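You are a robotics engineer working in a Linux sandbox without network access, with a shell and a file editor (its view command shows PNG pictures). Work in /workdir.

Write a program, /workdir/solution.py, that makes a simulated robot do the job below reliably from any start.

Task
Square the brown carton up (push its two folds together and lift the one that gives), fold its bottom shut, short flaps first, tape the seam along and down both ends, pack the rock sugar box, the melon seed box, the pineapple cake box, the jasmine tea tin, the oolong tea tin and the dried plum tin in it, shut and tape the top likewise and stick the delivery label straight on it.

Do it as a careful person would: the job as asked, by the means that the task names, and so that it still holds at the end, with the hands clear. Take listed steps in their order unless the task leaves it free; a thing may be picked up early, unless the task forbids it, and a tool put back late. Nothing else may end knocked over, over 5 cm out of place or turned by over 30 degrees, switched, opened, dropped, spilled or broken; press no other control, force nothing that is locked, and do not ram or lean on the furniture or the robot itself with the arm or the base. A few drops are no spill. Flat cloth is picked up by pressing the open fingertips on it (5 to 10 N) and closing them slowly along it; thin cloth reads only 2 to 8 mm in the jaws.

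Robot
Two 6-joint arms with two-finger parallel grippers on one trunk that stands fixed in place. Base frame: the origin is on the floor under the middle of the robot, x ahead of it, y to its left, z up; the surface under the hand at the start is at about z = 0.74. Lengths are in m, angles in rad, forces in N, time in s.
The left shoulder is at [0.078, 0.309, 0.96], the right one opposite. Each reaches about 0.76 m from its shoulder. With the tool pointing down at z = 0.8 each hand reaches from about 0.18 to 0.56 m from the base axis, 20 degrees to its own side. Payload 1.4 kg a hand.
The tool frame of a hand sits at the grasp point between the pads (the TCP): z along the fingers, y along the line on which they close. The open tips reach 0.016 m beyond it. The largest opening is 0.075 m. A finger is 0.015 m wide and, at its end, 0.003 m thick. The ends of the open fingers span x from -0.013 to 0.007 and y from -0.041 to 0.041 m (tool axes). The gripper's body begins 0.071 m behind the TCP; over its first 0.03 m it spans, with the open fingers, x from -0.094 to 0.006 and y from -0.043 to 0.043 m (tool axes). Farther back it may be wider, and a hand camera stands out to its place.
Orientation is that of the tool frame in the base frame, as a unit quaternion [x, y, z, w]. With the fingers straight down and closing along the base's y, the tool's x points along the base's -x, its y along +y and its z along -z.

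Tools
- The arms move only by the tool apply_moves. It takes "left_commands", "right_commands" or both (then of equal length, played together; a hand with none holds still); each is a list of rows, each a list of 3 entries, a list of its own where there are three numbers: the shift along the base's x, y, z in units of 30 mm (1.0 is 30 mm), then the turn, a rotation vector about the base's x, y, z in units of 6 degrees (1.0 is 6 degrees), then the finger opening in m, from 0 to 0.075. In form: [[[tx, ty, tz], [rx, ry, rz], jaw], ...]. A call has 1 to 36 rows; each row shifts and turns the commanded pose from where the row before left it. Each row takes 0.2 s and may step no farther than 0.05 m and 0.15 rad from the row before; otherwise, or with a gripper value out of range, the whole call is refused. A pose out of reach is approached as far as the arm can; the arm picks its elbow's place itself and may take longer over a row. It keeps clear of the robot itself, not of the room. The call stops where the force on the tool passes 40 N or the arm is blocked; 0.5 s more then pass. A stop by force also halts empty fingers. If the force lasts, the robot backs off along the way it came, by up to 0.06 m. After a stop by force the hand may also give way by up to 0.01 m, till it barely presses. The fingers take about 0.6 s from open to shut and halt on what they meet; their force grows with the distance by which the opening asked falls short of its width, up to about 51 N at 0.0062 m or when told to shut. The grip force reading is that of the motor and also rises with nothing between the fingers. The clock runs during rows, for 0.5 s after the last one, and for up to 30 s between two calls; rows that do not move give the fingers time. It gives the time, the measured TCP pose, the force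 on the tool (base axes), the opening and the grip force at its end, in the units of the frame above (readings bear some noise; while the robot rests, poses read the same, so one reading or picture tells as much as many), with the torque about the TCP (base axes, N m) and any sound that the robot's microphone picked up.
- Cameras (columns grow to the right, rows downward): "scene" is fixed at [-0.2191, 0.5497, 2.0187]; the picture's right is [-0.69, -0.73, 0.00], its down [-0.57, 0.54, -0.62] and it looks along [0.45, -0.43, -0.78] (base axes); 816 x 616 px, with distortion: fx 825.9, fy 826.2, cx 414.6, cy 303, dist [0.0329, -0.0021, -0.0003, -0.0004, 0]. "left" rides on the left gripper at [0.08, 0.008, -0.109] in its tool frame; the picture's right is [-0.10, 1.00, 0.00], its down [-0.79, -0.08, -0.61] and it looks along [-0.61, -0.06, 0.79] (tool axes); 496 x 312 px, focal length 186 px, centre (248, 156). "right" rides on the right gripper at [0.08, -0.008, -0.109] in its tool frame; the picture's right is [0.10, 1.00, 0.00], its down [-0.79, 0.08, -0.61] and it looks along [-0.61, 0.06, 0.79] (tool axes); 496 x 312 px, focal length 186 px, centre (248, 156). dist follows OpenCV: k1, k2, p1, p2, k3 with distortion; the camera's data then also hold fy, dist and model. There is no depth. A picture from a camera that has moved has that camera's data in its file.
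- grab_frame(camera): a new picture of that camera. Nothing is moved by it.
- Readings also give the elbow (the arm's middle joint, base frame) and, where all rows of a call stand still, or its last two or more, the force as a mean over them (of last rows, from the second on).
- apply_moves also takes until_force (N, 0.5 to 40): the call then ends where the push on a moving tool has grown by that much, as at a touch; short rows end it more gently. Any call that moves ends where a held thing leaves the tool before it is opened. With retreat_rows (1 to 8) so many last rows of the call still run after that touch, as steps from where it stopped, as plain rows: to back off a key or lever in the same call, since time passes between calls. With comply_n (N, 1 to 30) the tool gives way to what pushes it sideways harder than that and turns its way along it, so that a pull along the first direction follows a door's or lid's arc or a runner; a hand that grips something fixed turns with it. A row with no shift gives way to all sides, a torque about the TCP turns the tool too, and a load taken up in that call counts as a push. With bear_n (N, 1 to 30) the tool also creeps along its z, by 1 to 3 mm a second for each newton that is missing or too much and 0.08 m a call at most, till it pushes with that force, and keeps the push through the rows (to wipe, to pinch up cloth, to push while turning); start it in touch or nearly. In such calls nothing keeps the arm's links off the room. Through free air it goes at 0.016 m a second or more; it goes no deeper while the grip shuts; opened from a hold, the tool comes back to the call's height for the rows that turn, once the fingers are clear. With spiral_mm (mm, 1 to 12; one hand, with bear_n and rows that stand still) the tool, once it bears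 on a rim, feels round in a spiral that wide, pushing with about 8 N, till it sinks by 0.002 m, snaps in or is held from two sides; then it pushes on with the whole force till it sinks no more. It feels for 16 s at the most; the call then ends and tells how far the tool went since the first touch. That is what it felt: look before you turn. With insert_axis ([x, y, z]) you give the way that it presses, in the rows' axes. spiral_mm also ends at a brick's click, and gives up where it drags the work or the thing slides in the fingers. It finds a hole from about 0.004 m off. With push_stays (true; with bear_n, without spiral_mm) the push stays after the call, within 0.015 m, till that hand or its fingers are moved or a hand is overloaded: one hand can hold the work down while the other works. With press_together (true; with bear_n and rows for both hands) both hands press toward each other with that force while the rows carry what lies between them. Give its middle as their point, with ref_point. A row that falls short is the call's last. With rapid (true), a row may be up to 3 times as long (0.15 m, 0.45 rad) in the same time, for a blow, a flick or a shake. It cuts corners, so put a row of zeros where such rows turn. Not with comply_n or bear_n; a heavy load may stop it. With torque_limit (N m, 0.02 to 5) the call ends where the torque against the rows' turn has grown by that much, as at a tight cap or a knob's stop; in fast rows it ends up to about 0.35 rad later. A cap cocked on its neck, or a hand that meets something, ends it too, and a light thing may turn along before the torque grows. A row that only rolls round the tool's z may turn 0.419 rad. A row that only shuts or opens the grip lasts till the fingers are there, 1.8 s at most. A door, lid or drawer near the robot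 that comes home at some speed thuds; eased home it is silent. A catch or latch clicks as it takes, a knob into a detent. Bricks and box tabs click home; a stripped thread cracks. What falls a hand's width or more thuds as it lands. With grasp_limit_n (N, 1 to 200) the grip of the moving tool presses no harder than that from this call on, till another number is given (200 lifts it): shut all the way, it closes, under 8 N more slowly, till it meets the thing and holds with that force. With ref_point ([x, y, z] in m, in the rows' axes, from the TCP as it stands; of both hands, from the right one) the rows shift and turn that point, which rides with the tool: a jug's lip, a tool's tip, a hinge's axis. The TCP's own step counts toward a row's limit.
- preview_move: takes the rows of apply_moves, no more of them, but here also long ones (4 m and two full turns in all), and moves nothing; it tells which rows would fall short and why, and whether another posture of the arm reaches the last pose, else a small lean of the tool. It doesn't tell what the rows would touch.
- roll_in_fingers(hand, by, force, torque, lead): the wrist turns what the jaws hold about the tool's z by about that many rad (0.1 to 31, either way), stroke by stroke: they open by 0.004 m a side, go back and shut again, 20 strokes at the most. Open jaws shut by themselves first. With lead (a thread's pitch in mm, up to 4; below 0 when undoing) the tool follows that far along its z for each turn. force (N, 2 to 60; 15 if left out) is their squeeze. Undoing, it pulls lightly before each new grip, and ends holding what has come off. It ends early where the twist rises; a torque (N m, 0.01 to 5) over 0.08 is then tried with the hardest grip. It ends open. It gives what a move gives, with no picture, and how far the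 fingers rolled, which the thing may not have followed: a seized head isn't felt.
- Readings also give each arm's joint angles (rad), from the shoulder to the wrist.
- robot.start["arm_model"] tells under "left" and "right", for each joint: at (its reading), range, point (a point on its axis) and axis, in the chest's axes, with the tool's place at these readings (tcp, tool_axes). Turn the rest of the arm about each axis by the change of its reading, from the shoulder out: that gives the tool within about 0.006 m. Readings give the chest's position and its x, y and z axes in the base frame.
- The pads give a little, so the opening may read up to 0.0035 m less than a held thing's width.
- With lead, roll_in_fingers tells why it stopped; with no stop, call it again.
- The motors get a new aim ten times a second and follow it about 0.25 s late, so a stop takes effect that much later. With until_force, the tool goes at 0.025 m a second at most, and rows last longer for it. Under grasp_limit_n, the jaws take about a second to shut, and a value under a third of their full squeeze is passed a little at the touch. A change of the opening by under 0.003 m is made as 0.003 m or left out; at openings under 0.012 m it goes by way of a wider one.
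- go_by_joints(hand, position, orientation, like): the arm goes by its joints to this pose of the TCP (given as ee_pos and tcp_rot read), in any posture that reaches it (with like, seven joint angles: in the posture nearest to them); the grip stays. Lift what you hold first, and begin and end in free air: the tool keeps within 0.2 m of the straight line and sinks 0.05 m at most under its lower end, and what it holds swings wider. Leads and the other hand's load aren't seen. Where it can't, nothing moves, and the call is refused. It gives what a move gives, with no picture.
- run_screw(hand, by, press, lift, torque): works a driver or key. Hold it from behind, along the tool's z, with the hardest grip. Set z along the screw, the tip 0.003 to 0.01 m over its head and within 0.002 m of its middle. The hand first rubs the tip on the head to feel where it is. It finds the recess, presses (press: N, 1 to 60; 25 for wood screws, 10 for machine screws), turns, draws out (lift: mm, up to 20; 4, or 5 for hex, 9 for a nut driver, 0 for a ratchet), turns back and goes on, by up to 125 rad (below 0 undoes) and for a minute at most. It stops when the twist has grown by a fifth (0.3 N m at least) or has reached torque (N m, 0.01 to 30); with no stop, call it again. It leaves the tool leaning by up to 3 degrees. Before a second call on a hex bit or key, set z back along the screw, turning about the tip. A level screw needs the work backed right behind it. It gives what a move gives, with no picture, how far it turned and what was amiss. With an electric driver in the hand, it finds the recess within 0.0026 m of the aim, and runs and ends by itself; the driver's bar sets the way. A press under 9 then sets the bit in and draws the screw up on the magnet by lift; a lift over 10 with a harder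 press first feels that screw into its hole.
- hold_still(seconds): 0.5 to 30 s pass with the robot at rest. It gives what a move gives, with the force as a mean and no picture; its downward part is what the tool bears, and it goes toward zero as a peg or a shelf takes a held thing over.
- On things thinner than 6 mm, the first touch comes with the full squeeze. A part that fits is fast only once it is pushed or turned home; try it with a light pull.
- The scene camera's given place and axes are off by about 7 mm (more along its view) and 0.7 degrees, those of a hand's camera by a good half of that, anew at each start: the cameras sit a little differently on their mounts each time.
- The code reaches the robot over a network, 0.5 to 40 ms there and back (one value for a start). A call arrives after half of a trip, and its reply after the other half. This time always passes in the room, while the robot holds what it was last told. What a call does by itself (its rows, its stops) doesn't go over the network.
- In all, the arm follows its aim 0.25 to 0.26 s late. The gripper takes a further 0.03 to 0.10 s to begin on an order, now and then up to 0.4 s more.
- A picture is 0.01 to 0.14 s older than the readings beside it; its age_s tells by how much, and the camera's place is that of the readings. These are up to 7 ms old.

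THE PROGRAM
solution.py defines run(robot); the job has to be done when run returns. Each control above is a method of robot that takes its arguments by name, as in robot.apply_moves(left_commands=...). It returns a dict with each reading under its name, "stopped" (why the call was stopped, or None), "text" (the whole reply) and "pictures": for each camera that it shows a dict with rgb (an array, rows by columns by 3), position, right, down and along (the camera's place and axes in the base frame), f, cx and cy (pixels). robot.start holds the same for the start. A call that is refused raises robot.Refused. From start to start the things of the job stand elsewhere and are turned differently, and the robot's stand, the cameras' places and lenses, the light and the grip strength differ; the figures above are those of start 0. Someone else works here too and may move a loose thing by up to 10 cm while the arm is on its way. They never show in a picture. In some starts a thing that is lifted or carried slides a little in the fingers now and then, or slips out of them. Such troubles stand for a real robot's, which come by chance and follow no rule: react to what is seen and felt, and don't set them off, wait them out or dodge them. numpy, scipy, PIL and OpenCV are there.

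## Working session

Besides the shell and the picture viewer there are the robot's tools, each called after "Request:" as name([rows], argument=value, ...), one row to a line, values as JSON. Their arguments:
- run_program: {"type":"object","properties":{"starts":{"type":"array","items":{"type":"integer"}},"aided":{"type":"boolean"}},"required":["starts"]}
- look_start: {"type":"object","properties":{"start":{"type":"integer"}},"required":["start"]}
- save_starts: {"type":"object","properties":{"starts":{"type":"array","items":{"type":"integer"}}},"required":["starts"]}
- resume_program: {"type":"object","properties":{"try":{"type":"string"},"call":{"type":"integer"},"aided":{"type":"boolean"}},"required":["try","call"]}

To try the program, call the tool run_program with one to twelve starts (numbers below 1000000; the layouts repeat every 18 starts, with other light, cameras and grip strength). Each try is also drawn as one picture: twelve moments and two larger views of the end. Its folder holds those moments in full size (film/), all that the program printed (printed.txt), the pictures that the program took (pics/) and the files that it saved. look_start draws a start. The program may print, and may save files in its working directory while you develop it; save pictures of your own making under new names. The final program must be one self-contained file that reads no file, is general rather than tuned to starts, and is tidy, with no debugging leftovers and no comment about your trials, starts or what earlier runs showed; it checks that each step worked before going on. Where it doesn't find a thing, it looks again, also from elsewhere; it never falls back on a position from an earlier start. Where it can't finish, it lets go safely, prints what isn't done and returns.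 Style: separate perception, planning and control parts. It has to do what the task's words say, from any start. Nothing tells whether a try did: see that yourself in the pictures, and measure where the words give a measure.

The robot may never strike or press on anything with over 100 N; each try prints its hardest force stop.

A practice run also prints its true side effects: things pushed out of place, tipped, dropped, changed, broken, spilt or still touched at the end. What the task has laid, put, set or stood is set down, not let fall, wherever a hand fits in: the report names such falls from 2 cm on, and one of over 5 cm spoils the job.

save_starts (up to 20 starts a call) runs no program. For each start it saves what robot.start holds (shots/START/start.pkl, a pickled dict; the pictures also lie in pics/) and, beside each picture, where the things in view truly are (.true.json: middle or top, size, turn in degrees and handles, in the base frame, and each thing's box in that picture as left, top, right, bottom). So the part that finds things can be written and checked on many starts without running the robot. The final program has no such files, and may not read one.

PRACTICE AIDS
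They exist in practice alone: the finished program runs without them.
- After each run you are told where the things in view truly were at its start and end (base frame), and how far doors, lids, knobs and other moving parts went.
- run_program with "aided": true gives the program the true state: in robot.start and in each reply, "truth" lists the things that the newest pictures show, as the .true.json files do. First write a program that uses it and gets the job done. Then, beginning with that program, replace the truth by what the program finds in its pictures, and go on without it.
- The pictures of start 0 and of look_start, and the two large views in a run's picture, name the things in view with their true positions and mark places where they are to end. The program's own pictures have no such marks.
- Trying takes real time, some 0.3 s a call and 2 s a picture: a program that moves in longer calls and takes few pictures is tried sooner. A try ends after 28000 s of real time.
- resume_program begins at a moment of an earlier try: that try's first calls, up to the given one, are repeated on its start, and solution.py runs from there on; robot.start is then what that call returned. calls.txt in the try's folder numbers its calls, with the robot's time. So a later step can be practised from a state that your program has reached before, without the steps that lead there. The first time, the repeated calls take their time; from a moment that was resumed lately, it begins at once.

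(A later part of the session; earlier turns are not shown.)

Request:
run_program(starts=[91,92,93,94,95,96,97,98,99,100,42,85], aided=true)

```text
start 91: the program ran to its end; ended at 1977 s after 898 calls; force stops 1, the hardest at 40 N; side effects: none; picture: runs/127_start91/film.png
truly, at the start (base frame, m): brown carton middle [0.411, -0.16, 0.742], turned -114.0 degrees; rock sugar box middle [0.599, 0.136, 0.758], turned -101.0 degrees; brown carton inside top [0.371, -0.141, 0.818], turned -114.0 degrees; melon seed box middle [0.479, 0.181, 0.759], turned 26.0 degrees; pineapple cake box middle [0.694, 0.06, 0.755], turned 163.0 degrees; jasmine tea tin middle [0.327, 0.125, 0.76], turned 53.0 degrees; oolong tea tin middle [0.43, 0.081, 0.76], turned -174.0 degrees; dried plum tin middle [0.57, 0.036, 0.757], turned 80.0 degrees; delivery label middle [0.633, -0.088, 0.815], turned -98.0 degrees; brown carton front bottom flap middle [0.33, -0.124, 0.742], turned to 0.0 degrees (shut 90.0, open 0.0); brown carton back bottom flap middle [0.269, -0.261, 0.751], turned to 0.0 degrees (shut 90.0, open 0.0); brown carton back wall middle [0.351, -0.297, 0.751], turned to 178.0 degrees (shut 90.0, open 0.0); brown carton left bottom flap middle [0.348, -0.093, 0.748], turned to 0.0 degrees (shut 90.0, open 0.0); brown carton left wall middle [0.426, -0.127, 0.748], turned to 2.0 degrees (shut 90.0, open 0.0); brown carton front top flap middle [0.493, -0.196, 0.742], turned to 0.0 degrees (shut 90.0, open 0.0); brown carton back top flap middle [0.432, -0.333, 0.751], turned to 0.0 degrees (shut 90.0, open 0.0)
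truly, at the end (base frame, m): brown carton middle [0.432, 0.023, 0.792], turned -118.0 degrees; delivery label middle [0.396, 0.046, 0.845], turned -28.0 degrees; brown carton left top flap middle [0.399, 0.124, 0.839], turned to 90.1 degrees (shut 90.0, open 0.0); brown carton back top flap middle [0.33, 0.077, 0.843], turned to 89.9 degrees (shut 90.0, open 0.0); brown carton left wall middle [0.417, 0.158, 0.792], turned to 89.9 degrees (shut 90.0, open 0.0)
truly, parts that move: brown carton front bottom flap turns from 90 (shut) to 0 (open) degrees: 0 at the start, -2.6 to 90.3 on the way, 90 at the end; brown carton back bottom flap turns from 90 (shut) to 0 (open) degrees: 0 at the start, 0 to 90.3 on the way, 90 at the end; brown carton back wall turns from 90 (shut) to 0 (open) degrees: 178 at the start, 45 to 178 on the way, 90.1 at the end; brown carton left bottom flap turns from 90 (shut) to 0 (open) degrees: 0 at the start, 0 to 159 on the way, 92.4 at the end; brown carton left wall turns from 90 (shut) to 0 (open) degrees: 2 at the start, 2 to 135 on the way, 89.9 at the end; brown carton front top flap turns from 90 (shut) to 0 (open) degrees: 0 at the start, -2.4 to 90.3 on the way, 90.1 at the end; brown carton back top flap turns from 90 (shut) to 0 (open) degrees: 0 at the start, -2.3 to 90.3 on the way, 89.9 at the end; brown carton left top flap turns from 90 (shut) to 0 (open) degrees: 0 at the start, -1.5 to 150.5 on the way, 90.1 at the end
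DONE recovered at [92]

start 92: the program ran to its end; ended at 2003 s after 931 calls; force stops 0; side effects: none; picture: runs/127_start92/film.png
truly, at the start (base frame, m): brown carton middle [0.414, -0.255, 0.742], turned -70.0 degrees; rock sugar box middle [0.398, 0.015, 0.758], turned 84.0 degrees; brown carton inside top [0.372, -0.271, 0.818], turned -70.0 degrees; melon seed box middle [0.569, -0.056, 0.759], turned -124.0 degrees; pineapple cake box middle [0.7, -0.083, 0.755], turned -158.0 degrees; jasmine tea tin middle [0.486, 0.099, 0.76], turned -179.0 degrees; oolong tea tin middle [0.661, 0.047, 0.76], turned 134.0 degrees; dried plum tin middle [0.457, -0.059, 0.757], turned 82.0 degrees; delivery label middle [0.649, -0.212, 0.815], turned -95.0 degrees; brown carton left bottom flap middle [0.322, -0.252, 0.748], turned to 0.0 degrees (shut 90.0, open 0.0); brown carton front bottom flap middle [0.331, -0.286, 0.742], turned to 0.0 degrees (shut 90.0, open 0.0); brown carton left wall middle [0.402, -0.223, 0.748], turned to 2.0 degrees (shut 90.0, open 0.0); brown carton left top flap middle [0.482, -0.193, 0.748], turned to 0.0 degrees (shut 90.0, open 0.0); brown carton back bottom flap middle [0.383, -0.427, 0.751], turned to 0.0 degrees (shut 90.0, open 0.0); brown carton front top flap middle [0.497, -0.225, 0.742], turned to 0.0 degrees (shut 90.0, open 0.0); brown carton back wall middle [0.466, -0.396, 0.751], turned to 178.0 degrees (shut 90.0, open 0.0)
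truly, at the end (base frame, m): brown carton middle [0.463, -0.022, 0.792], turned -116.0 degrees; brown carton inside top [0.395, 0.012, 0.748], turned -116.0 degrees; delivery label middle [0.423, -0.002, 0.845], turned -27.0 degrees
truly, parts that move: brown carton left bottom flap turns from 90 (shut) to 0 (open) degrees: 0 at the start, 0 to 152.7 on the way, 89.7 at the end; brown carton front bottom flap turns from 90 (shut) to 0 (open) degrees: 0 at the start, -2.5 to 90.3 on the way, 90 at the end; brown carton left wall turns from 90 (shut) to 0 (open) degrees: 2 at the start, 2 to 135 on the way, 90.1 at the end; brown carton left top flap turns from 90 (shut) to 0 (open) degrees: 0 at the start, -1.2 to 152.9 on the way, 91.3 at the end; brown carton back bottom flap turns from 90 (shut) to 0 (open) degrees: 0 at the start, -0.2 to 90.3 on the way, 90 at the end; brown carton front top flap turns from 90 (shut) to 0 (open) degrees: 0 at the start, -0.9 to 90.3 on the way, 90.1 at the end; brown carton back wall turns from 90 (shut) to 0 (open) degrees: 178 at the start, 45 to 178 on the way, 89.9 at the end; brown carton back top flap turns from 90 (shut) to 0 (open) degrees: 0 at the start, -2.2 to 90.3 on the way, 89.9 at the end
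DONE recovered at [767]

start 93: the program ran to its end; ended at 2088 s after 956 calls; force stops 0; side effects: none; picture: runs/127_start93/film.png
truly, at the start (base frame, m): brown carton middle [0.397, -0.244, 0.742], turned -83.0 degrees; rock sugar box middle [0.328, 0.072, 0.758], turned -166.0 degrees; brown carton inside top [0.352, -0.249, 0.818], turned -83.0 degrees; melon seed box middle [0.606, 0.113, 0.759], turned 10.0 degrees; pineapple cake box middle [0.278, 0.156, 0.755], turned 96.0 degrees; jasmine tea tin middle [0.472, 0.11, 0.76], turned -86.0 degrees; oolong tea tin middle [0.4, -0.057, 0.76], turned 161.0 degrees; dried plum tin middle [0.507, 0.02, 0.757], turned -114.0 degrees; delivery label middle [0.669, -0.085, 0.815], turned -70.0 degrees; brown carton left bottom flap middle [0.308, -0.219, 0.748], turned to 0.0 degrees (shut 90.0, open 0.0); brown carton left wall middle [0.392, -0.209, 0.748], turned to 2.0 degrees (shut 90.0, open 0.0); brown carton front bottom flap middle [0.309, -0.255, 0.742], turned to 0.0 degrees (shut 90.0, open 0.0); brown carton left top flap middle [0.477, -0.198, 0.748], turned to 0.0 degrees (shut 90.0, open 0.0); brown carton front top flap middle [0.485, -0.233, 0.742], turned to 0.0 degrees (shut 90.0, open 0.0); brown carton back wall middle [0.415, -0.392, 0.751], turned to 178.0 degrees (shut 90.0, open 0.0); brown carton back bottom flap middle [0.327, -0.403, 0.751], turned to 0.0 degrees (shut 90.0, open 0.0)
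truly, at the end (base frame, m): brown carton middle [0.461, -0.014, 0.792], turned -118.0 degrees; brown carton inside top [0.393, 0.021, 0.748], turned -118.0 degrees; delivery label middle [0.424, 0.009, 0.845], turned -27.0 degrees
truly, parts that move: brown carton left bottom flap turns from 90 (shut) to 0 (open) degrees: 0 at the start, 0 to 152 on the way, 89.7 at the end; brown carton left wall turns from 90 (shut) to 0 (open) degrees: 2 at the start, 2 to 135 on the way, 90.5 at the end; brown carton front bottom flap turns from 90 (shut) to 0 (open) degrees: 0 at the start, -2.9 to 90.3 on the way, 90 at the end; brown carton left top flap turns from 90 (shut) to 0 (open) degrees: 0 at the start, -0.2 to 152 on the way, 91 at the end; brown carton front top flap turns from 90 (shut) to 0 (open) degrees: 0 at the start, -1.1 to 90.3 on the way, 90.1 at the end; brown carton back wall turns from 90 (shut) to 0 (open) degrees: 178 at the start, 45 to 178 on the way, 89.5 at the end; brown carton back bottom flap turns from 90 (shut) to 0 (open) degrees: 0 at the start, 0 to 90.3 on the way, 90 at the end; brown carton back top flap turns from 90 (shut) to 0 (open) degrees: 0 at the start, -2.4 to 90.3 on the way, 89.9 at the end
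DONE recovered at [181]

start 94: the program ran to its end; ended at 2039 s after 1010 calls; force stops 1, the hardest at 40 N; side effects: none; picture: runs/127_start94/film.png
truly, at the start (base frame, m): brown carton middle [0.473, -0.29, 0.742], turned -68.0 degrees; rock sugar box middle [0.53, -0.104, 0.758], turned 82.0 degrees; brown carton inside top [0.432, -0.307, 0.818], turned -68.0 degrees; melon seed box middle [0.686, -0.004, 0.759], turned -68.0 degrees; pineapple cake box middle [0.425, 0.086, 0.755], turned -134.0 degrees; jasmine tea tin middle [0.319, 0.011, 0.76], turned -159.0 degrees; oolong tea tin middle [0.546, -0.012, 0.76], turned 4.0 degrees; dried plum tin middle [0.396, -0.085, 0.757], turned -101.0 degrees; delivery label middle [0.657, -0.183, 0.815], turned -69.0 degrees; brown carton left bottom flap middle [0.381, -0.289, 0.748], turned to 0.0 degrees (shut 90.0, open 0.0); brown carton front bottom flap middle [0.391, -0.323, 0.742], turned to 0.0 degrees (shut 90.0, open 0.0); brown carton left wall middle [0.46, -0.258, 0.748], turned to 2.0 degrees (shut 90.0, open 0.0); brown carton back bottom flap middle [0.447, -0.463, 0.751], turned to 0.0 degrees (shut 90.0, open 0.0); brown carton back wall middle [0.529, -0.43, 0.751], turned to 178.0 degrees (shut 90.0, open 0.0); brown carton left top flap middle [0.539, -0.226, 0.748], turned to 0.0 degrees (shut 90.0, open 0.0); brown carton front top flap middle [0.556, -0.257, 0.742], turned to 0.0 degrees (shut 90.0, open 0.0)
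truly, at the end (base frame, m): brown carton middle [0.466, -0.026, 0.792], turned -117.0 degrees; delivery label middle [0.425, 0.005, 0.845], turned -27.0 degrees
truly, parts that move: brown carton left bottom flap turns from 90 (shut) to 0 (open) degrees: 0 at the start, 0 to 153.6 on the way, 89.7 at the end; brown carton front bottom flap turns from 90 (shut) to 0 (open) degrees: 0 at the start, -2.5 to 90.3 on the way, 90 at the end; brown carton left wall turns from 90 (shut) to 0 (open) degrees: 2 at the start, 2 to 135 on the way, 91.5 at the end; brown carton back bottom flap turns from 90 (shut) to 0 (open) degrees: 0 at the start, 0 to 90.4 on the way, 90 at the end; brown carton back wall turns from 90 (shut) to 0 (open) degrees: 178 at the start, 45 to 178 on the way, 88.5 at the end; brown carton left top flap turns from 90 (shut) to 0 (open) degrees: 0 at the start, -1.5 to 157.9 on the way, 94.6 at the end; brown carton front top flap turns from 90 (shut) to 0 (open) degrees: 0 at the start, -1.6 to 90.2 on the way, 90 at the end; brown carton back top flap turns from 90 (shut) to 0 (open) degrees: 0 at the start, -2.5 to 90.3 on the way, 89.9 at the end
DONE recovered at [214]

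start 95: the program ran to its end; ended at 1831 s after 857 calls; force stops 0; side effects: none; picture: runs/127_start95/film.png
truly, at the start (base frame, m): brown carton middle [0.442, -0.226, 0.742], turned -98.0 degrees; rock sugar box middle [0.34, 0.131, 0.758], turned 131.0 degrees; brown carton inside top [0.398, -0.22, 0.818], turned -98.0 degrees; melon seed box middle [0.671, 0.105, 0.759], turned 12.0 degrees; pineapple cake box middle [0.577, -0.005, 0.755], turned -168.0 degrees; jasmine tea tin middle [0.458, 0.103, 0.76], turned -96.0 degrees; oolong tea tin middle [0.459, -0.027, 0.76], turned 47.0 degrees; dried plum tin middle [0.367, 0.01, 0.757], turned -178.0 degrees; delivery label middle [0.679, -0.152, 0.815], turned -82.0 degrees; brown carton back bottom flap middle [0.333, -0.362, 0.751], turned to 0.0 degrees (shut 90.0, open 0.0); brown carton back wall middle [0.421, -0.375, 0.751], turned to 178.0 degrees (shut 90.0, open 0.0); brown carton front bottom flap middle [0.354, -0.214, 0.742], turned to 0.0 degrees (shut 90.0, open 0.0); brown carton left bottom flap middle [0.363, -0.18, 0.748], turned to 0.0 degrees (shut 90.0, open 0.0); brown carton left wall middle [0.447, -0.191, 0.748], turned to 2.0 degrees (shut 90.0, open 0.0); brown carton back top flap middle [0.509, -0.387, 0.751], turned to 0.0 degrees (shut 90.0, open 0.0); brown carton front top flap middle [0.53, -0.239, 0.742], turned to 0.0 degrees (shut 90.0, open 0.0)
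truly, at the end (base frame, m): brown carton middle [0.465, -0.023, 0.792], turned -117.0 degrees; brown carton inside top [0.397, 0.013, 0.748], turned -117.0 degrees; delivery label middle [0.427, 0.003, 0.845], turned -27.0 degrees
truly, parts that move: brown carton back bottom flap turns from 90 (shut) to 0 (open) degrees: 0 at the start, -0.1 to 90.3 on the way, 90 at the end; brown carton back wall turns from 90 (shut) to 0 (open) degrees: 178 at the start, 45 to 178 on the way, 89.1 at the end; brown carton front bottom flap turns from 90 (shut) to 0 (open) degrees: 0 at the start, -2.5 to 90.3 on the way, 90 at the end; brown carton left bottom flap turns from 90 (shut) to 0 (open) degrees: 0 at the start, 0 to 152.3 on the way, 89.7 at the end; brown carton left wall turns from 90 (shut) to 0 (open) degrees: 2 at the start, 2 to 135 on the way, 90.9 at the end; brown carton back top flap turns from 90 (shut) to 0 (open) degrees: 0 at the start, -2.4 to 90.3 on the way, 89.9 at the end; brown carton front top flap turns from 90 (shut) to 0 (open) degrees: 0 at the start, -2.8 to 90.3 on the way, 90.1 at the end; brown carton left top flap turns from 90 (shut) to 0 (open) degrees: 0 at the start, -1.5 to 151.9 on the way, 90.8 at the end
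DONE recovered at []

start 96: the program ran to its end; ended at 1982 s after 968 calls; force stops 0; side effects: none; picture: runs/127_start96/film.png
truly, at the start (base frame, m): brown carton middle [0.45, -0.204, 0.742], turned -71.0 degrees; rock sugar box middle [0.365, 0.137, 0.758], turned -10.0 degrees; brown carton inside top [0.408, -0.219, 0.818], turned -71.0 degrees; melon seed box middle [0.485, 0.147, 0.759], turned 136.0 degrees; pineapple cake box middle [0.649, 0.107, 0.755], turned -103.0 degrees; jasmine tea tin middle [0.415, 0.01, 0.76], turned 158.0 degrees; oolong tea tin middle [0.76, 0.069, 0.76], turned -36.0 degrees; dried plum tin middle [0.538, -0.003, 0.757], turned 33.0 degrees; delivery label middle [0.656, -0.058, 0.815], turned -97.0 degrees; brown carton left bottom flap middle [0.358, -0.198, 0.748], turned to 0.0 degrees (shut 90.0, open 0.0); brown carton front bottom flap middle [0.366, -0.233, 0.742], turned to 0.0 degrees (shut 90.0, open 0.0); brown carton left wall middle [0.439, -0.171, 0.748], turned to 2.0 degrees (shut 90.0, open 0.0); brown carton left top flap middle [0.519, -0.144, 0.748], turned to 0.0 degrees (shut 90.0, open 0.0); brown carton back bottom flap middle [0.414, -0.375, 0.751], turned to 0.0 degrees (shut 90.0, open 0.0); brown carton front top flap middle [0.534, -0.176, 0.742], turned to 0.0 degrees (shut 90.0, open 0.0); brown carton back wall middle [0.498, -0.346, 0.751], turned to 178.0 degrees (shut 90.0, open 0.0)
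truly, at the end (base frame, m): brown carton middle [0.449, 0.037, 0.792], turned -118.0 degrees; delivery label middle [0.407, 0.054, 0.845], turned -28.0 degrees; brown carton left top flap middle [0.416, 0.138, 0.839], turned to 90.2 degrees (shut 90.0, open 0.0); brown carton back top flap middle [0.347, 0.091, 0.843], turned to 89.9 degrees (shut 90.0, open 0.0)
truly, parts that move: brown carton left bottom flap turns from 90 (shut) to 0 (open) degrees: 0 at the start, 0 to 156.2 on the way, 90.6 at the end; brown carton front bottom flap turns from 90 (shut) to 0 (open) degrees: 0 at the start, -3.1 to 90.4 on the way, 90 at the end; brown carton left wall turns from 90 (shut) to 0 (open) degrees: 2 at the start, 2 to 135 on the way, 89.7 at the end; brown carton left top flap turns from 90 (shut) to 0 (open) degrees: 0 at the start, -1.5 to 151 on the way, 90.2 at the end; brown carton back bottom flap turns from 90 (shut) to 0 (open) degrees: 0 at the start, 0 to 90.3 on the way, 90 at the end; brown carton front top flap turns from 90 (shut) to 0 (open) degrees: 0 at the start, -0.9 to 90.3 on the way, 90.2 at the end; brown carton back wall turns from 90 (shut) to 0 (open) degrees: 178 at the start, 45 to 178 on the way, 90.3 at the end; brown carton back top flap turns from 90 (shut) to 0 (open) degrees: 0 at the start, -2.6 to 90.3 on the way, 89.9 at the end
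DONE recovered at [547]

start 97: the program ran to its end; ended at 979 s after 409 calls; force stops 0; side effects: none; picture: runs/127_start97/film.png
truly, at the start (base frame, m): rock sugar box middle [0.37, -0.022, 0.758], turned -61.0 degrees; brown carton inside top [0.359, -0.277, 0.818], turned -53.0 degrees; melon seed box middle [0.412, 0.075, 0.759], turned 80.0 degrees; pineapple cake box middle [0.662, 0.065, 0.755], turned -30.0 degrees; jasmine tea tin middle [0.476, -0.026, 0.76], turned -159.0 degrees; oolong tea tin middle [0.632, -0.031, 0.76], turned 165.0 degrees; dried plum tin middle [0.524, 0.093, 0.757], turned -80.0 degrees; delivery label middle [0.644, -0.188, 0.815], turned -77.0 degrees; brown carton front bottom flap middle [0.324, -0.304, 0.742], turned to 0.0 degrees (shut 90.0, open 0.0); brown carton left bottom flap middle [0.306, -0.273, 0.748], turned to 0.0 degrees (shut 90.0, open 0.0); brown carton back bottom flap middle [0.414, -0.424, 0.751], turned to 0.0 degrees (shut 90.0, open 0.0); brown carton left wall middle [0.373, -0.222, 0.748], turned to 2.0 degrees (shut 90.0, open 0.0); brown carton back wall middle [0.485, -0.37, 0.751], turned to 178.0 degrees (shut 90.0, open 0.0); brown carton left top flap middle [0.441, -0.171, 0.748], turned to 0.0 degrees (shut 90.0, open 0.0); brown carton front top flap middle [0.466, -0.197, 0.742], turned to 0.0 degrees (shut 90.0, open 0.0); brown carton back top flap middle [0.556, -0.317, 0.751], turned to -0.0 degrees (shut 90.0, open 0.0)
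truly, at the end (base frame, m): brown carton middle [0.358, -0.183, 0.866], turned -49.0 degrees; rock sugar box middle [0.583, 0.132, 0.758], turned -167.0 degrees; brown carton inside top [0.416, -0.133, 0.911], turned -49.0 degrees; melon seed box middle [0.411, 0.078, 0.759], turned 82.0 degrees; pineapple cake box middle [0.662, 0.065, 0.755], turned -30.0 degrees; jasmine tea tin middle [0.335, 0.133, 0.76], turned 167.0 degrees; oolong tea tin middle [0.632, -0.031, 0.76], turned 165.0 degrees; dried plum tin middle [0.524, 0.093, 0.757], turned -80.0 degrees; delivery label middle [0.644, -0.188, 0.815], turned -77.0 degrees
truly, parts that move: brown carton front bottom flap turns from 90 (shut) to 0 (open) degrees: 0 at the start, -2.2 to 80.3 on the way, 46.7 at the end; brown carton left bottom flap turns from 90 (shut) to 0 (open) degrees: 0 at the start, 0 to 158 on the way, 94.8 at the end; brown carton back bottom flap turns from 90 (shut) to 0 (open) degrees: 0 at the start, -0.1 to 79.3 on the way, 45.8 at the end; brown carton left wall turns from 90 (shut) to 0 (open) degrees: 2 at the start, 2 to 135 on the way, 89.4 at the end; brown carton back wall turns from 90 (shut) to 0 (open) degrees: 178 at the start, 45 to 178 on the way, 90.1 at the end; brown carton left top flap turns from 90 (shut) to 0 (open) degrees: 0 at the start, 0 to 0 on the way, 0 at the end; brown carton front top flap turns from 90 (shut) to 0 (open) degrees: 0 at the start, -1.2 to 1 on the way, 0.6 at the end; brown carton back top flap turns from 90 (shut) to 0 (open) degrees: -0 at the start, -0 to 1.9 on the way, 1.9 at the end
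TROUBLE in 4 the gun is not to be seen | find:2793 < put_gun_home:3099 < tape:3155 call 409 recovered at [280, 313, 345, 377]

start 98: the program ran to its end; ended at 2104 s after 1015 calls; force stops 0; side effects: none; picture: runs/127_start98/film.png
truly, at the start (base frame, m): brown carton middle [0.462, -0.264, 0.742], turned -76.0 degrees; rock sugar box middle [0.32, 0.11, 0.758], turned 168.0 degrees; brown carton inside top [0.419, -0.275, 0.818], turned -76.0 degrees; melon seed box middle [0.404, 0.101, 0.759], turned 29.0 degrees; pineapple cake box middle [0.562, -0.066, 0.755], turned -32.0 degrees; jasmine tea tin middle [0.327, -0.097, 0.76], turned -24.0 degrees; oolong tea tin middle [0.43, -0.012, 0.76], turned 105.0 degrees; dried plum tin middle [0.616, 0.062, 0.757], turned 104.0 degrees; delivery label middle [0.668, -0.194, 0.815], turned -121.0 degrees; brown carton left bottom flap middle [0.371, -0.25, 0.748], turned to 0.0 degrees (shut 90.0, open 0.0); brown carton front bottom flap middle [0.376, -0.285, 0.742], turned to 0.0 degrees (shut 90.0, open 0.0); brown carton left wall middle [0.453, -0.23, 0.748], turned to 2.0 degrees (shut 90.0, open 0.0); brown carton back bottom flap middle [0.413, -0.431, 0.751], turned to 0.0 degrees (shut 90.0, open 0.0); brown carton left top flap middle [0.536, -0.209, 0.748], turned to 0.0 degrees (shut 90.0, open 0.0); brown carton back wall middle [0.499, -0.409, 0.751], turned to 178.0 degrees (shut 90.0, open 0.0); brown carton front top flap middle [0.548, -0.242, 0.742], turned to 0.0 degrees (shut 90.0, open 0.0)
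truly, at the end (base frame, m): brown carton middle [0.461, -0.024, 0.792], turned -118.0 degrees; brown carton inside top [0.393, 0.013, 0.748], turned -118.0 degrees; delivery label middle [0.421, 0.006, 0.845], turned -28.0 degrees
truly, parts that move: brown carton left bottom flap turns from 90 (shut) to 0 (open) degrees: 0 at the start, 0 to 155.9 on the way, 90.5 at the end; brown carton front bottom flap turns from 90 (shut) to 0 (open) degrees: 0 at the start, -2.7 to 90.4 on the way, 90 at the end; brown carton left wall turns from 90 (shut) to 0 (open) degrees: 2 at the start, 2 to 99.7 on the way, 89.9 at the end; brown carton back bottom flap turns from 90 (shut) to 0 (open) degrees: 0 at the start, -0.1 to 90.4 on the way, 90 at the end; brown carton left top flap turns from 90 (shut) to 0 (open) degrees: 0 at the start, -1.5 to 157.4 on the way, 94.2 at the end; brown carton back wall turns from 90 (shut) to 0 (open) degrees: 178 at the start, 45 to 178 on the way, 90.1 at the end; brown carton front top flap turns from 90 (shut) to 0 (open) degrees: 0 at the start, -1.7 to 90.3 on the way, 90.1 at the end; brown carton back top flap turns from 90 (shut) to 0 (open) degrees: 0 at the start, -1.9 to 90.3 on the way, 89.8 at the end
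DONE recovered at [127, 230, 861, 887]

start 99: the program ran to its end; ended at 2376 s after 1079 calls; force stops 0; side effects: none; picture: runs/127_start99/film.png
truly, at the start (base frame, m): brown carton middle [0.438, -0.205, 0.742], turned -92.0 degrees; rock sugar box middle [0.369, 0.158, 0.758], turned 89.0 degrees; brown carton inside top [0.394, -0.203, 0.818], turned -92.0 degrees; melon seed box middle [0.369, -0.014, 0.759], turned 85.0 degrees; pineapple cake box middle [0.613, 0.055, 0.755], turned 53.0 degrees; jasmine tea tin middle [0.488, 0.055, 0.76], turned -156.0 degrees; oolong tea tin middle [0.712, -0.004, 0.76], turned -34.0 degrees; dried plum tin middle [0.511, -0.03, 0.757], turned -9.0 degrees; delivery label middle [0.653, -0.222, 0.815], turned -92.0 degrees; brown carton front bottom flap middle [0.349, -0.201, 0.742], turned to 0.0 degrees (shut 90.0, open 0.0); brown carton left bottom flap middle [0.355, -0.166, 0.748], turned to 0.0 degrees (shut 90.0, open 0.0); brown carton back bottom flap middle [0.343, -0.351, 0.751], turned to 0.0 degrees (shut 90.0, open 0.0); brown carton left wall middle [0.44, -0.169, 0.748], turned to 2.0 degrees (shut 90.0, open 0.0); brown carton back wall middle [0.432, -0.354, 0.751], turned to 178.0 degrees (shut 90.0, open 0.0); brown carton left top flap middle [0.524, -0.173, 0.748], turned to 0.0 degrees (shut 90.0, open 0.0); brown carton front top flap middle [0.527, -0.208, 0.742], turned to 0.0 degrees (shut 90.0, open 0.0)
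truly, at the end (base frame, m): brown carton middle [0.464, -0.022, 0.792], turned -117.0 degrees; brown carton inside top [0.395, 0.013, 0.748], turned -117.0 degrees; delivery label middle [0.422, 0.001, 0.845], turned -27.0 degrees
truly, parts that move: brown carton front bottom flap turns from 90 (shut) to 0 (open) degrees: 0 at the start, -2.7 to 90.4 on the way, 90 at the end; brown carton left bottom flap turns from 90 (shut) to 0 (open) degrees: 0 at the start, 0 to 154.1 on the way, 89.7 at the end; brown carton back bottom flap turns from 90 (shut) to 0 (open) degrees: 0 at the start, 0 to 90.3 on the way, 90 at the end; brown carton left wall turns from 90 (shut) to 0 (open) degrees: 2 at the start, 2 to 135 on the way, 89.4 at the end; brown carton back wall turns from 90 (shut) to 0 (open) degrees: 178 at the start, 45 to 178 on the way, 90.6 at the end; brown carton left top flap turns from 90 (shut) to 0 (open) degrees: 0 at the start, -1.5 to 156 on the way, 93.5 at the end; brown carton front top flap turns from 90 (shut) to 0 (open) degrees: 0 at the start, -0.9 to 90.3 on the way, 90.1 at the end; brown carton back top flap turns from 90 (shut) to 0 (open) degrees: 0 at the start, -3.4 to 90.3 on the way, 89.9 at the end
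DONE recovered at [47, 95, 143, 191]

start 100: the program ran to its end; ended at 1419 s after 581 calls; force stops 0; side effects: none; picture: runs/127_start100/film.png
truly, at the start (base frame, m): brown carton middle [0.299, -0.045, 0.742], turned -90.0 degrees; rock sugar box middle [0.21, 0.305, 0.758], turned -28.0 degrees; brown carton inside top [0.254, -0.045, 0.818], turned -90.0 degrees; melon seed box middle [0.551, 0.267, 0.759], turned 110.0 degrees; pineapple cake box middle [0.225, 0.179, 0.755], turned -103.0 degrees; jasmine tea tin middle [0.527, 0.153, 0.76], turned -40.0 degrees; oolong tea tin middle [0.426, 0.13, 0.76], turned -121.0 degrees; dried plum tin middle [0.421, 0.281, 0.757], turned 50.0 degrees; delivery label middle [0.529, 0.01, 0.815], turned -90.0 degrees; brown carton left wall middle [0.299, -0.01, 0.748], turned to 2.0 degrees (shut 90.0, open 0.0); brown carton left bottom flap middle [0.214, -0.01, 0.748], turned to 0.0 degrees (shut 90.0, open 0.0); brown carton front bottom flap middle [0.21, -0.045, 0.742], turned to 0.0 degrees (shut 90.0, open 0.0); brown carton left top flap middle [0.384, -0.01, 0.748], turned to 0.0 degrees (shut 90.0, open 0.0); brown carton back wall middle [0.299, -0.195, 0.751], turned to 178.0 degrees (shut 90.0, open 0.0); brown carton front top flap middle [0.388, -0.045, 0.742], turned to 0.0 degrees (shut 90.0, open 0.0); brown carton back bottom flap middle [0.21, -0.195, 0.751], turned to 0.0 degrees (shut 90.0, open 0.0)
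truly, at the end (base frame, m): brown carton middle [0.366, -0.192, 0.866], turned -45.0 degrees; rock sugar box middle [0.21, 0.305, 0.758], turned -28.0 degrees; brown carton inside top [0.421, -0.138, 0.911], turned -45.0 degrees; melon seed box middle [0.551, 0.267, 0.759], turned 110.0 degrees; pineapple cake box middle [0.225, 0.179, 0.755], turned -103.0 degrees; jasmine tea tin middle [0.527, 0.153, 0.76], turned -40.0 degrees; oolong tea tin middle [0.426, 0.13, 0.76], turned -121.0 degrees; dried plum tin middle [0.421, 0.281, 0.757], turned 50.0 degrees; delivery label middle [0.529, 0.01, 0.815], turned -90.0 degrees; long post middle [0.319, -0.671, 0.827], turned 90.0 degrees; copper valve needle middle [0.269, -0.719, 0.805], turned 90.0 degrees; long post middle [0.369, -0.671, 0.827], turned 90.0 degrees; short post middle [0.319, -0.719, 0.791], turned 90.0 degrees; red tape gun middle [0.343, -0.432, 0.769], turned 24.0 degrees; long post middle [0.419, -0.671, 0.827], turned 90.0 degrees
truly, parts that move: brown carton left wall turns from 90 (shut) to 0 (open) degrees: 2 at the start, 2 to 135 on the way, 90 at the end; brown carton left bottom flap turns from 90 (shut) to 0 (open) degrees: 0 at the start, 0 to 156.4 on the way, 93.6 at the end; brown carton front bottom flap turns from 90 (shut) to 0 (open) degrees: 0 at the start, -2.5 to 90.3 on the way, 90.2 at the end; brown carton left top flap turns from 90 (shut) to 0 (open) degrees: 0 at the start, 0 to 0 on the way, 0 at the end; brown carton back wall turns from 90 (shut) to 0 (open) degrees: 178 at the start, 45 to 178 on the way, 90 at the end; brown carton front top flap turns from 90 (shut) to 0 (open) degrees: 0 at the start, -1.3 to 1 on the way, 0.9 at the end; brown carton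 back bottom flap turns from 90 (shut) to 0 (open) degrees: 0 at the start, -0.2 to 90.3 on the way, 90.3 at the end; brown carton back top flap turns from 90 (shut) to 0 (open) degrees: 0 at the start, 0 to 0.5 on the way, 0.5 at the end
TROUBLE in 4 the seam is not taped | tape:3164 call 581 recovered at [278, 362, 431, 504]

start 42: the program ran to its end; ended at 1863 s after 920 calls; force stops 0; side effects: none; picture: runs/127_start42/film.png
truly, at the start (base frame, m): brown carton middle [0.45, -0.204, 0.742], turned -71.0 degrees; rock sugar box middle [0.365, 0.137, 0.758], turned -10.0 degrees; brown carton inside top [0.408, -0.219, 0.818], turned -71.0 degrees; melon seed box middle [0.485, 0.147, 0.759], turned 136.0 degrees; pineapple cake box middle [0.649, 0.107, 0.755], turned -103.0 degrees; jasmine tea tin middle [0.415, 0.01, 0.76], turned 158.0 degrees; oolong tea tin middle [0.76, 0.069, 0.76], turned -36.0 degrees; dried plum tin middle [0.538, -0.003, 0.757], turned 33.0 degrees; delivery label middle [0.656, -0.058, 0.815], turned -97.0 degrees; brown carton left bottom flap middle [0.358, -0.198, 0.748], turned to 0.0 degrees (shut 90.0, open 0.0); brown carton front bottom flap middle [0.366, -0.233, 0.742], turned to 0.0 degrees (shut 90.0, open 0.0); brown carton left wall middle [0.439, -0.171, 0.748], turned to 2.0 degrees (shut 90.0, open 0.0); brown carton back bottom flap middle [0.414, -0.375, 0.751], turned to 0.0 degrees (shut 90.0, open 0.0); brown carton back wall middle [0.498, -0.346, 0.751], turned to 178.0 degrees (shut 90.0, open 0.0); brown carton left top flap middle [0.519, -0.144, 0.748], turned to 0.0 degrees (shut 90.0, open 0.0); brown carton front top flap middle [0.534, -0.176, 0.742], turned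 to 0.0 degrees (shut 90.0, open 0.0)
truly, at the end (base frame, m): brown carton middle [0.45, 0.038, 0.792], turned -117.0 degrees; delivery label middle [0.409, 0.057, 0.845], turned -27.0 degrees; brown carton left top flap middle [0.415, 0.14, 0.839], turned to 90.4 degrees (shut 90.0, open 0.0); brown carton back top flap middle [0.348, 0.093, 0.843], turned to 89.9 degrees (shut 90.0, open 0.0)
truly, parts that move: brown carton left bottom flap turns from 90 (shut) to 0 (open) degrees: 0 at the start, 0 to 151.2 on the way, 89.7 at the end; brown carton front bottom flap turns from 90 (shut) to 0 (open) degrees: 0 at the start, -2.4 to 90.3 on the way, 90 at the end; brown carton left wall turns from 90 (shut) to 0 (open) degrees: 2 at the start, 2 to 135 on the way, 90.9 at the end; brown carton back bottom flap turns from 90 (shut) to 0 (open) degrees: 0 at the start, 0 to 90.3 on the way, 90 at the end; brown carton back wall turns from 90 (shut) to 0 (open) degrees: 178 at the start, 45 to 178 on the way, 89.1 at the end; brown carton left top flap turns from 90 (shut) to 0 (open) degrees: 0 at the start, -1.5 to 151.1 on the way, 90.4 at the end; brown carton front top flap turns from 90 (shut) to 0 (open) degrees: 0 at the start, -2.4 to 90.3 on the way, 90.1 at the end; brown carton back top flap turns from 90 (shut) to 0 (open) degrees: 0 at the start, -2.3 to 90.3 on the way, 89.9 at the end
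DONE recovered at []

start 85: the program ran to its end; ended at 4141 s after 1860 calls; force stops 0; side effects: tp jasmine on the floor; tp jasmine was dropped, not set down; picture: runs/127_start85/film.png
truly, at the start (base frame, m): brown carton middle [0.419, -0.168, 0.742], turned -73.0 degrees; rock sugar box middle [0.283, 0.184, 0.758], turned 61.0 degrees; brown carton inside top [0.376, -0.181, 0.818], turned -73.0 degrees; melon seed box middle [0.382, 0.164, 0.759], turned 44.0 degrees; pineapple cake box middle [0.508, 0.206, 0.755], turned -53.0 degrees; jasmine tea tin middle [0.289, 0.022, 0.76], turned -49.0 degrees; oolong tea tin middle [0.515, 0.065, 0.76], turned 126.0 degrees; dried plum tin middle [0.636, 0.137, 0.757], turned 70.0 degrees; delivery label middle [0.672, -0.091, 0.815], turned -119.0 degrees; brown carton left bottom flap middle [0.328, -0.159, 0.748], turned to 0.0 degrees (shut 90.0, open 0.0); brown carton front bottom flap middle [0.334, -0.194, 0.742], turned to 0.0 degrees (shut 90.0, open 0.0); brown carton left wall middle [0.409, -0.135, 0.748], turned to 2.0 degrees (shut 90.0, open 0.0); brown carton back bottom flap middle [0.377, -0.337, 0.751], turned to 0.0 degrees (shut 90.0, open 0.0); brown carton left top flap middle [0.49, -0.11, 0.748], turned to 0.0 degrees (shut 90.0, open 0.0); brown carton front top flap middle [0.504, -0.143, 0.742], turned to 0.0 degrees (shut 90.0, open 0.0); brown carton back wall middle [0.462, -0.312, 0.751], turned to 178.0 degrees (shut 90.0, open 0.0)
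truly, at the end (base frame, m): brown carton middle [0.424, -0.12, 0.792], turned -12.0 degrees; rock sugar box middle [0.283, 0.184, 0.758], turned 61.0 degrees; brown carton inside top [0.408, -0.195, 0.748], turned -12.0 degrees; melon seed box middle [0.382, 0.164, 0.759], turned 44.0 degrees; pineapple cake box middle [0.508, 0.206, 0.755], turned -53.0 degrees; jasmine tea tin middle [1.187, 0.978, 0.026], turned 70.0 degrees; oolong tea tin middle [0.487, -0.178, 0.767], turned 110.0 degrees; dried plum tin middle [0.636, 0.137, 0.757], turned 70.0 degrees; delivery label middle [0.672, -0.091, 0.815], turned -119.0 degrees; brown carton front top flap middle [0.424, -0.119, 0.881], turned to -0.2 degrees (shut 90.0, open 0.0); brown carton back top flap middle [0.393, -0.269, 0.881], turned to 1.1 degrees (shut 90.0, open 0.0); brown carton left top flap middle [0.299, -0.172, 0.877], turned to 0.0 degrees (shut 90.0, open 0.0); brown carton front bottom flap middle [0.416, -0.157, 0.742], turned to 90.1 degrees (shut 90.0, open 0.0); brown carton back wall middle [0.393, -0.27, 0.792], turned to 90.1 degrees (shut 90.0, open 0.0); brown carton left bottom flap middle [0.336, -0.18, 0.746], turned to 90.4 degrees (shut 90.0, open 0.0)
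truly, parts that move: brown carton left bottom flap turns from 90 (shut) to 0 (open) degrees: 0 at the start, 0 to 155.5 on the way, 90.4 at the end; brown carton front bottom flap turns from 90 (shut) to 0 (open) degrees: 0 at the start, -2.4 to 90.3 on the way, 90.1 at the end; brown carton left wall turns from 90 (shut) to 0 (open) degrees: 2 at the start, 2 to 135 on the way, 89.9 at the end; brown carton back bottom flap turns from 90 (shut) to 0 (open) degrees: 0 at the start, -0.3 to 90.3 on the way, 90 at the end; brown carton left top flap turns from 90 (shut) to 0 (open) degrees: 0 at the start, 0 to 0 on the way, 0 at the end; brown carton front top flap turns from 90 (shut) to 0 (open) degrees: 0 at the start, -1.2 to 0.6 on the way, -0.2 at the end; brown carton back wall turns from 90 (shut) to 0 (open) degrees: 178 at the start, 45 to 178 on the way, 90.1 at the end; brown carton back top flap turns from 90 (shut) to 0 (open) degrees: 0 at the start, 0 to 1.1 on the way, 1.1 at the end
TROUBLE in 6 the jasmine tea tin is not to be seen | find:2793 < make_carry:2982 < pack:3197 call 1860 recovered at [409, 467, 524, 581, 638, 712, 769, 826, 883, 940, 1014, 1072, 1130, 1188, 1246, 1321, 1379, 1437, 1495, 1553, 1628, 1686, 1744, 1802]
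```

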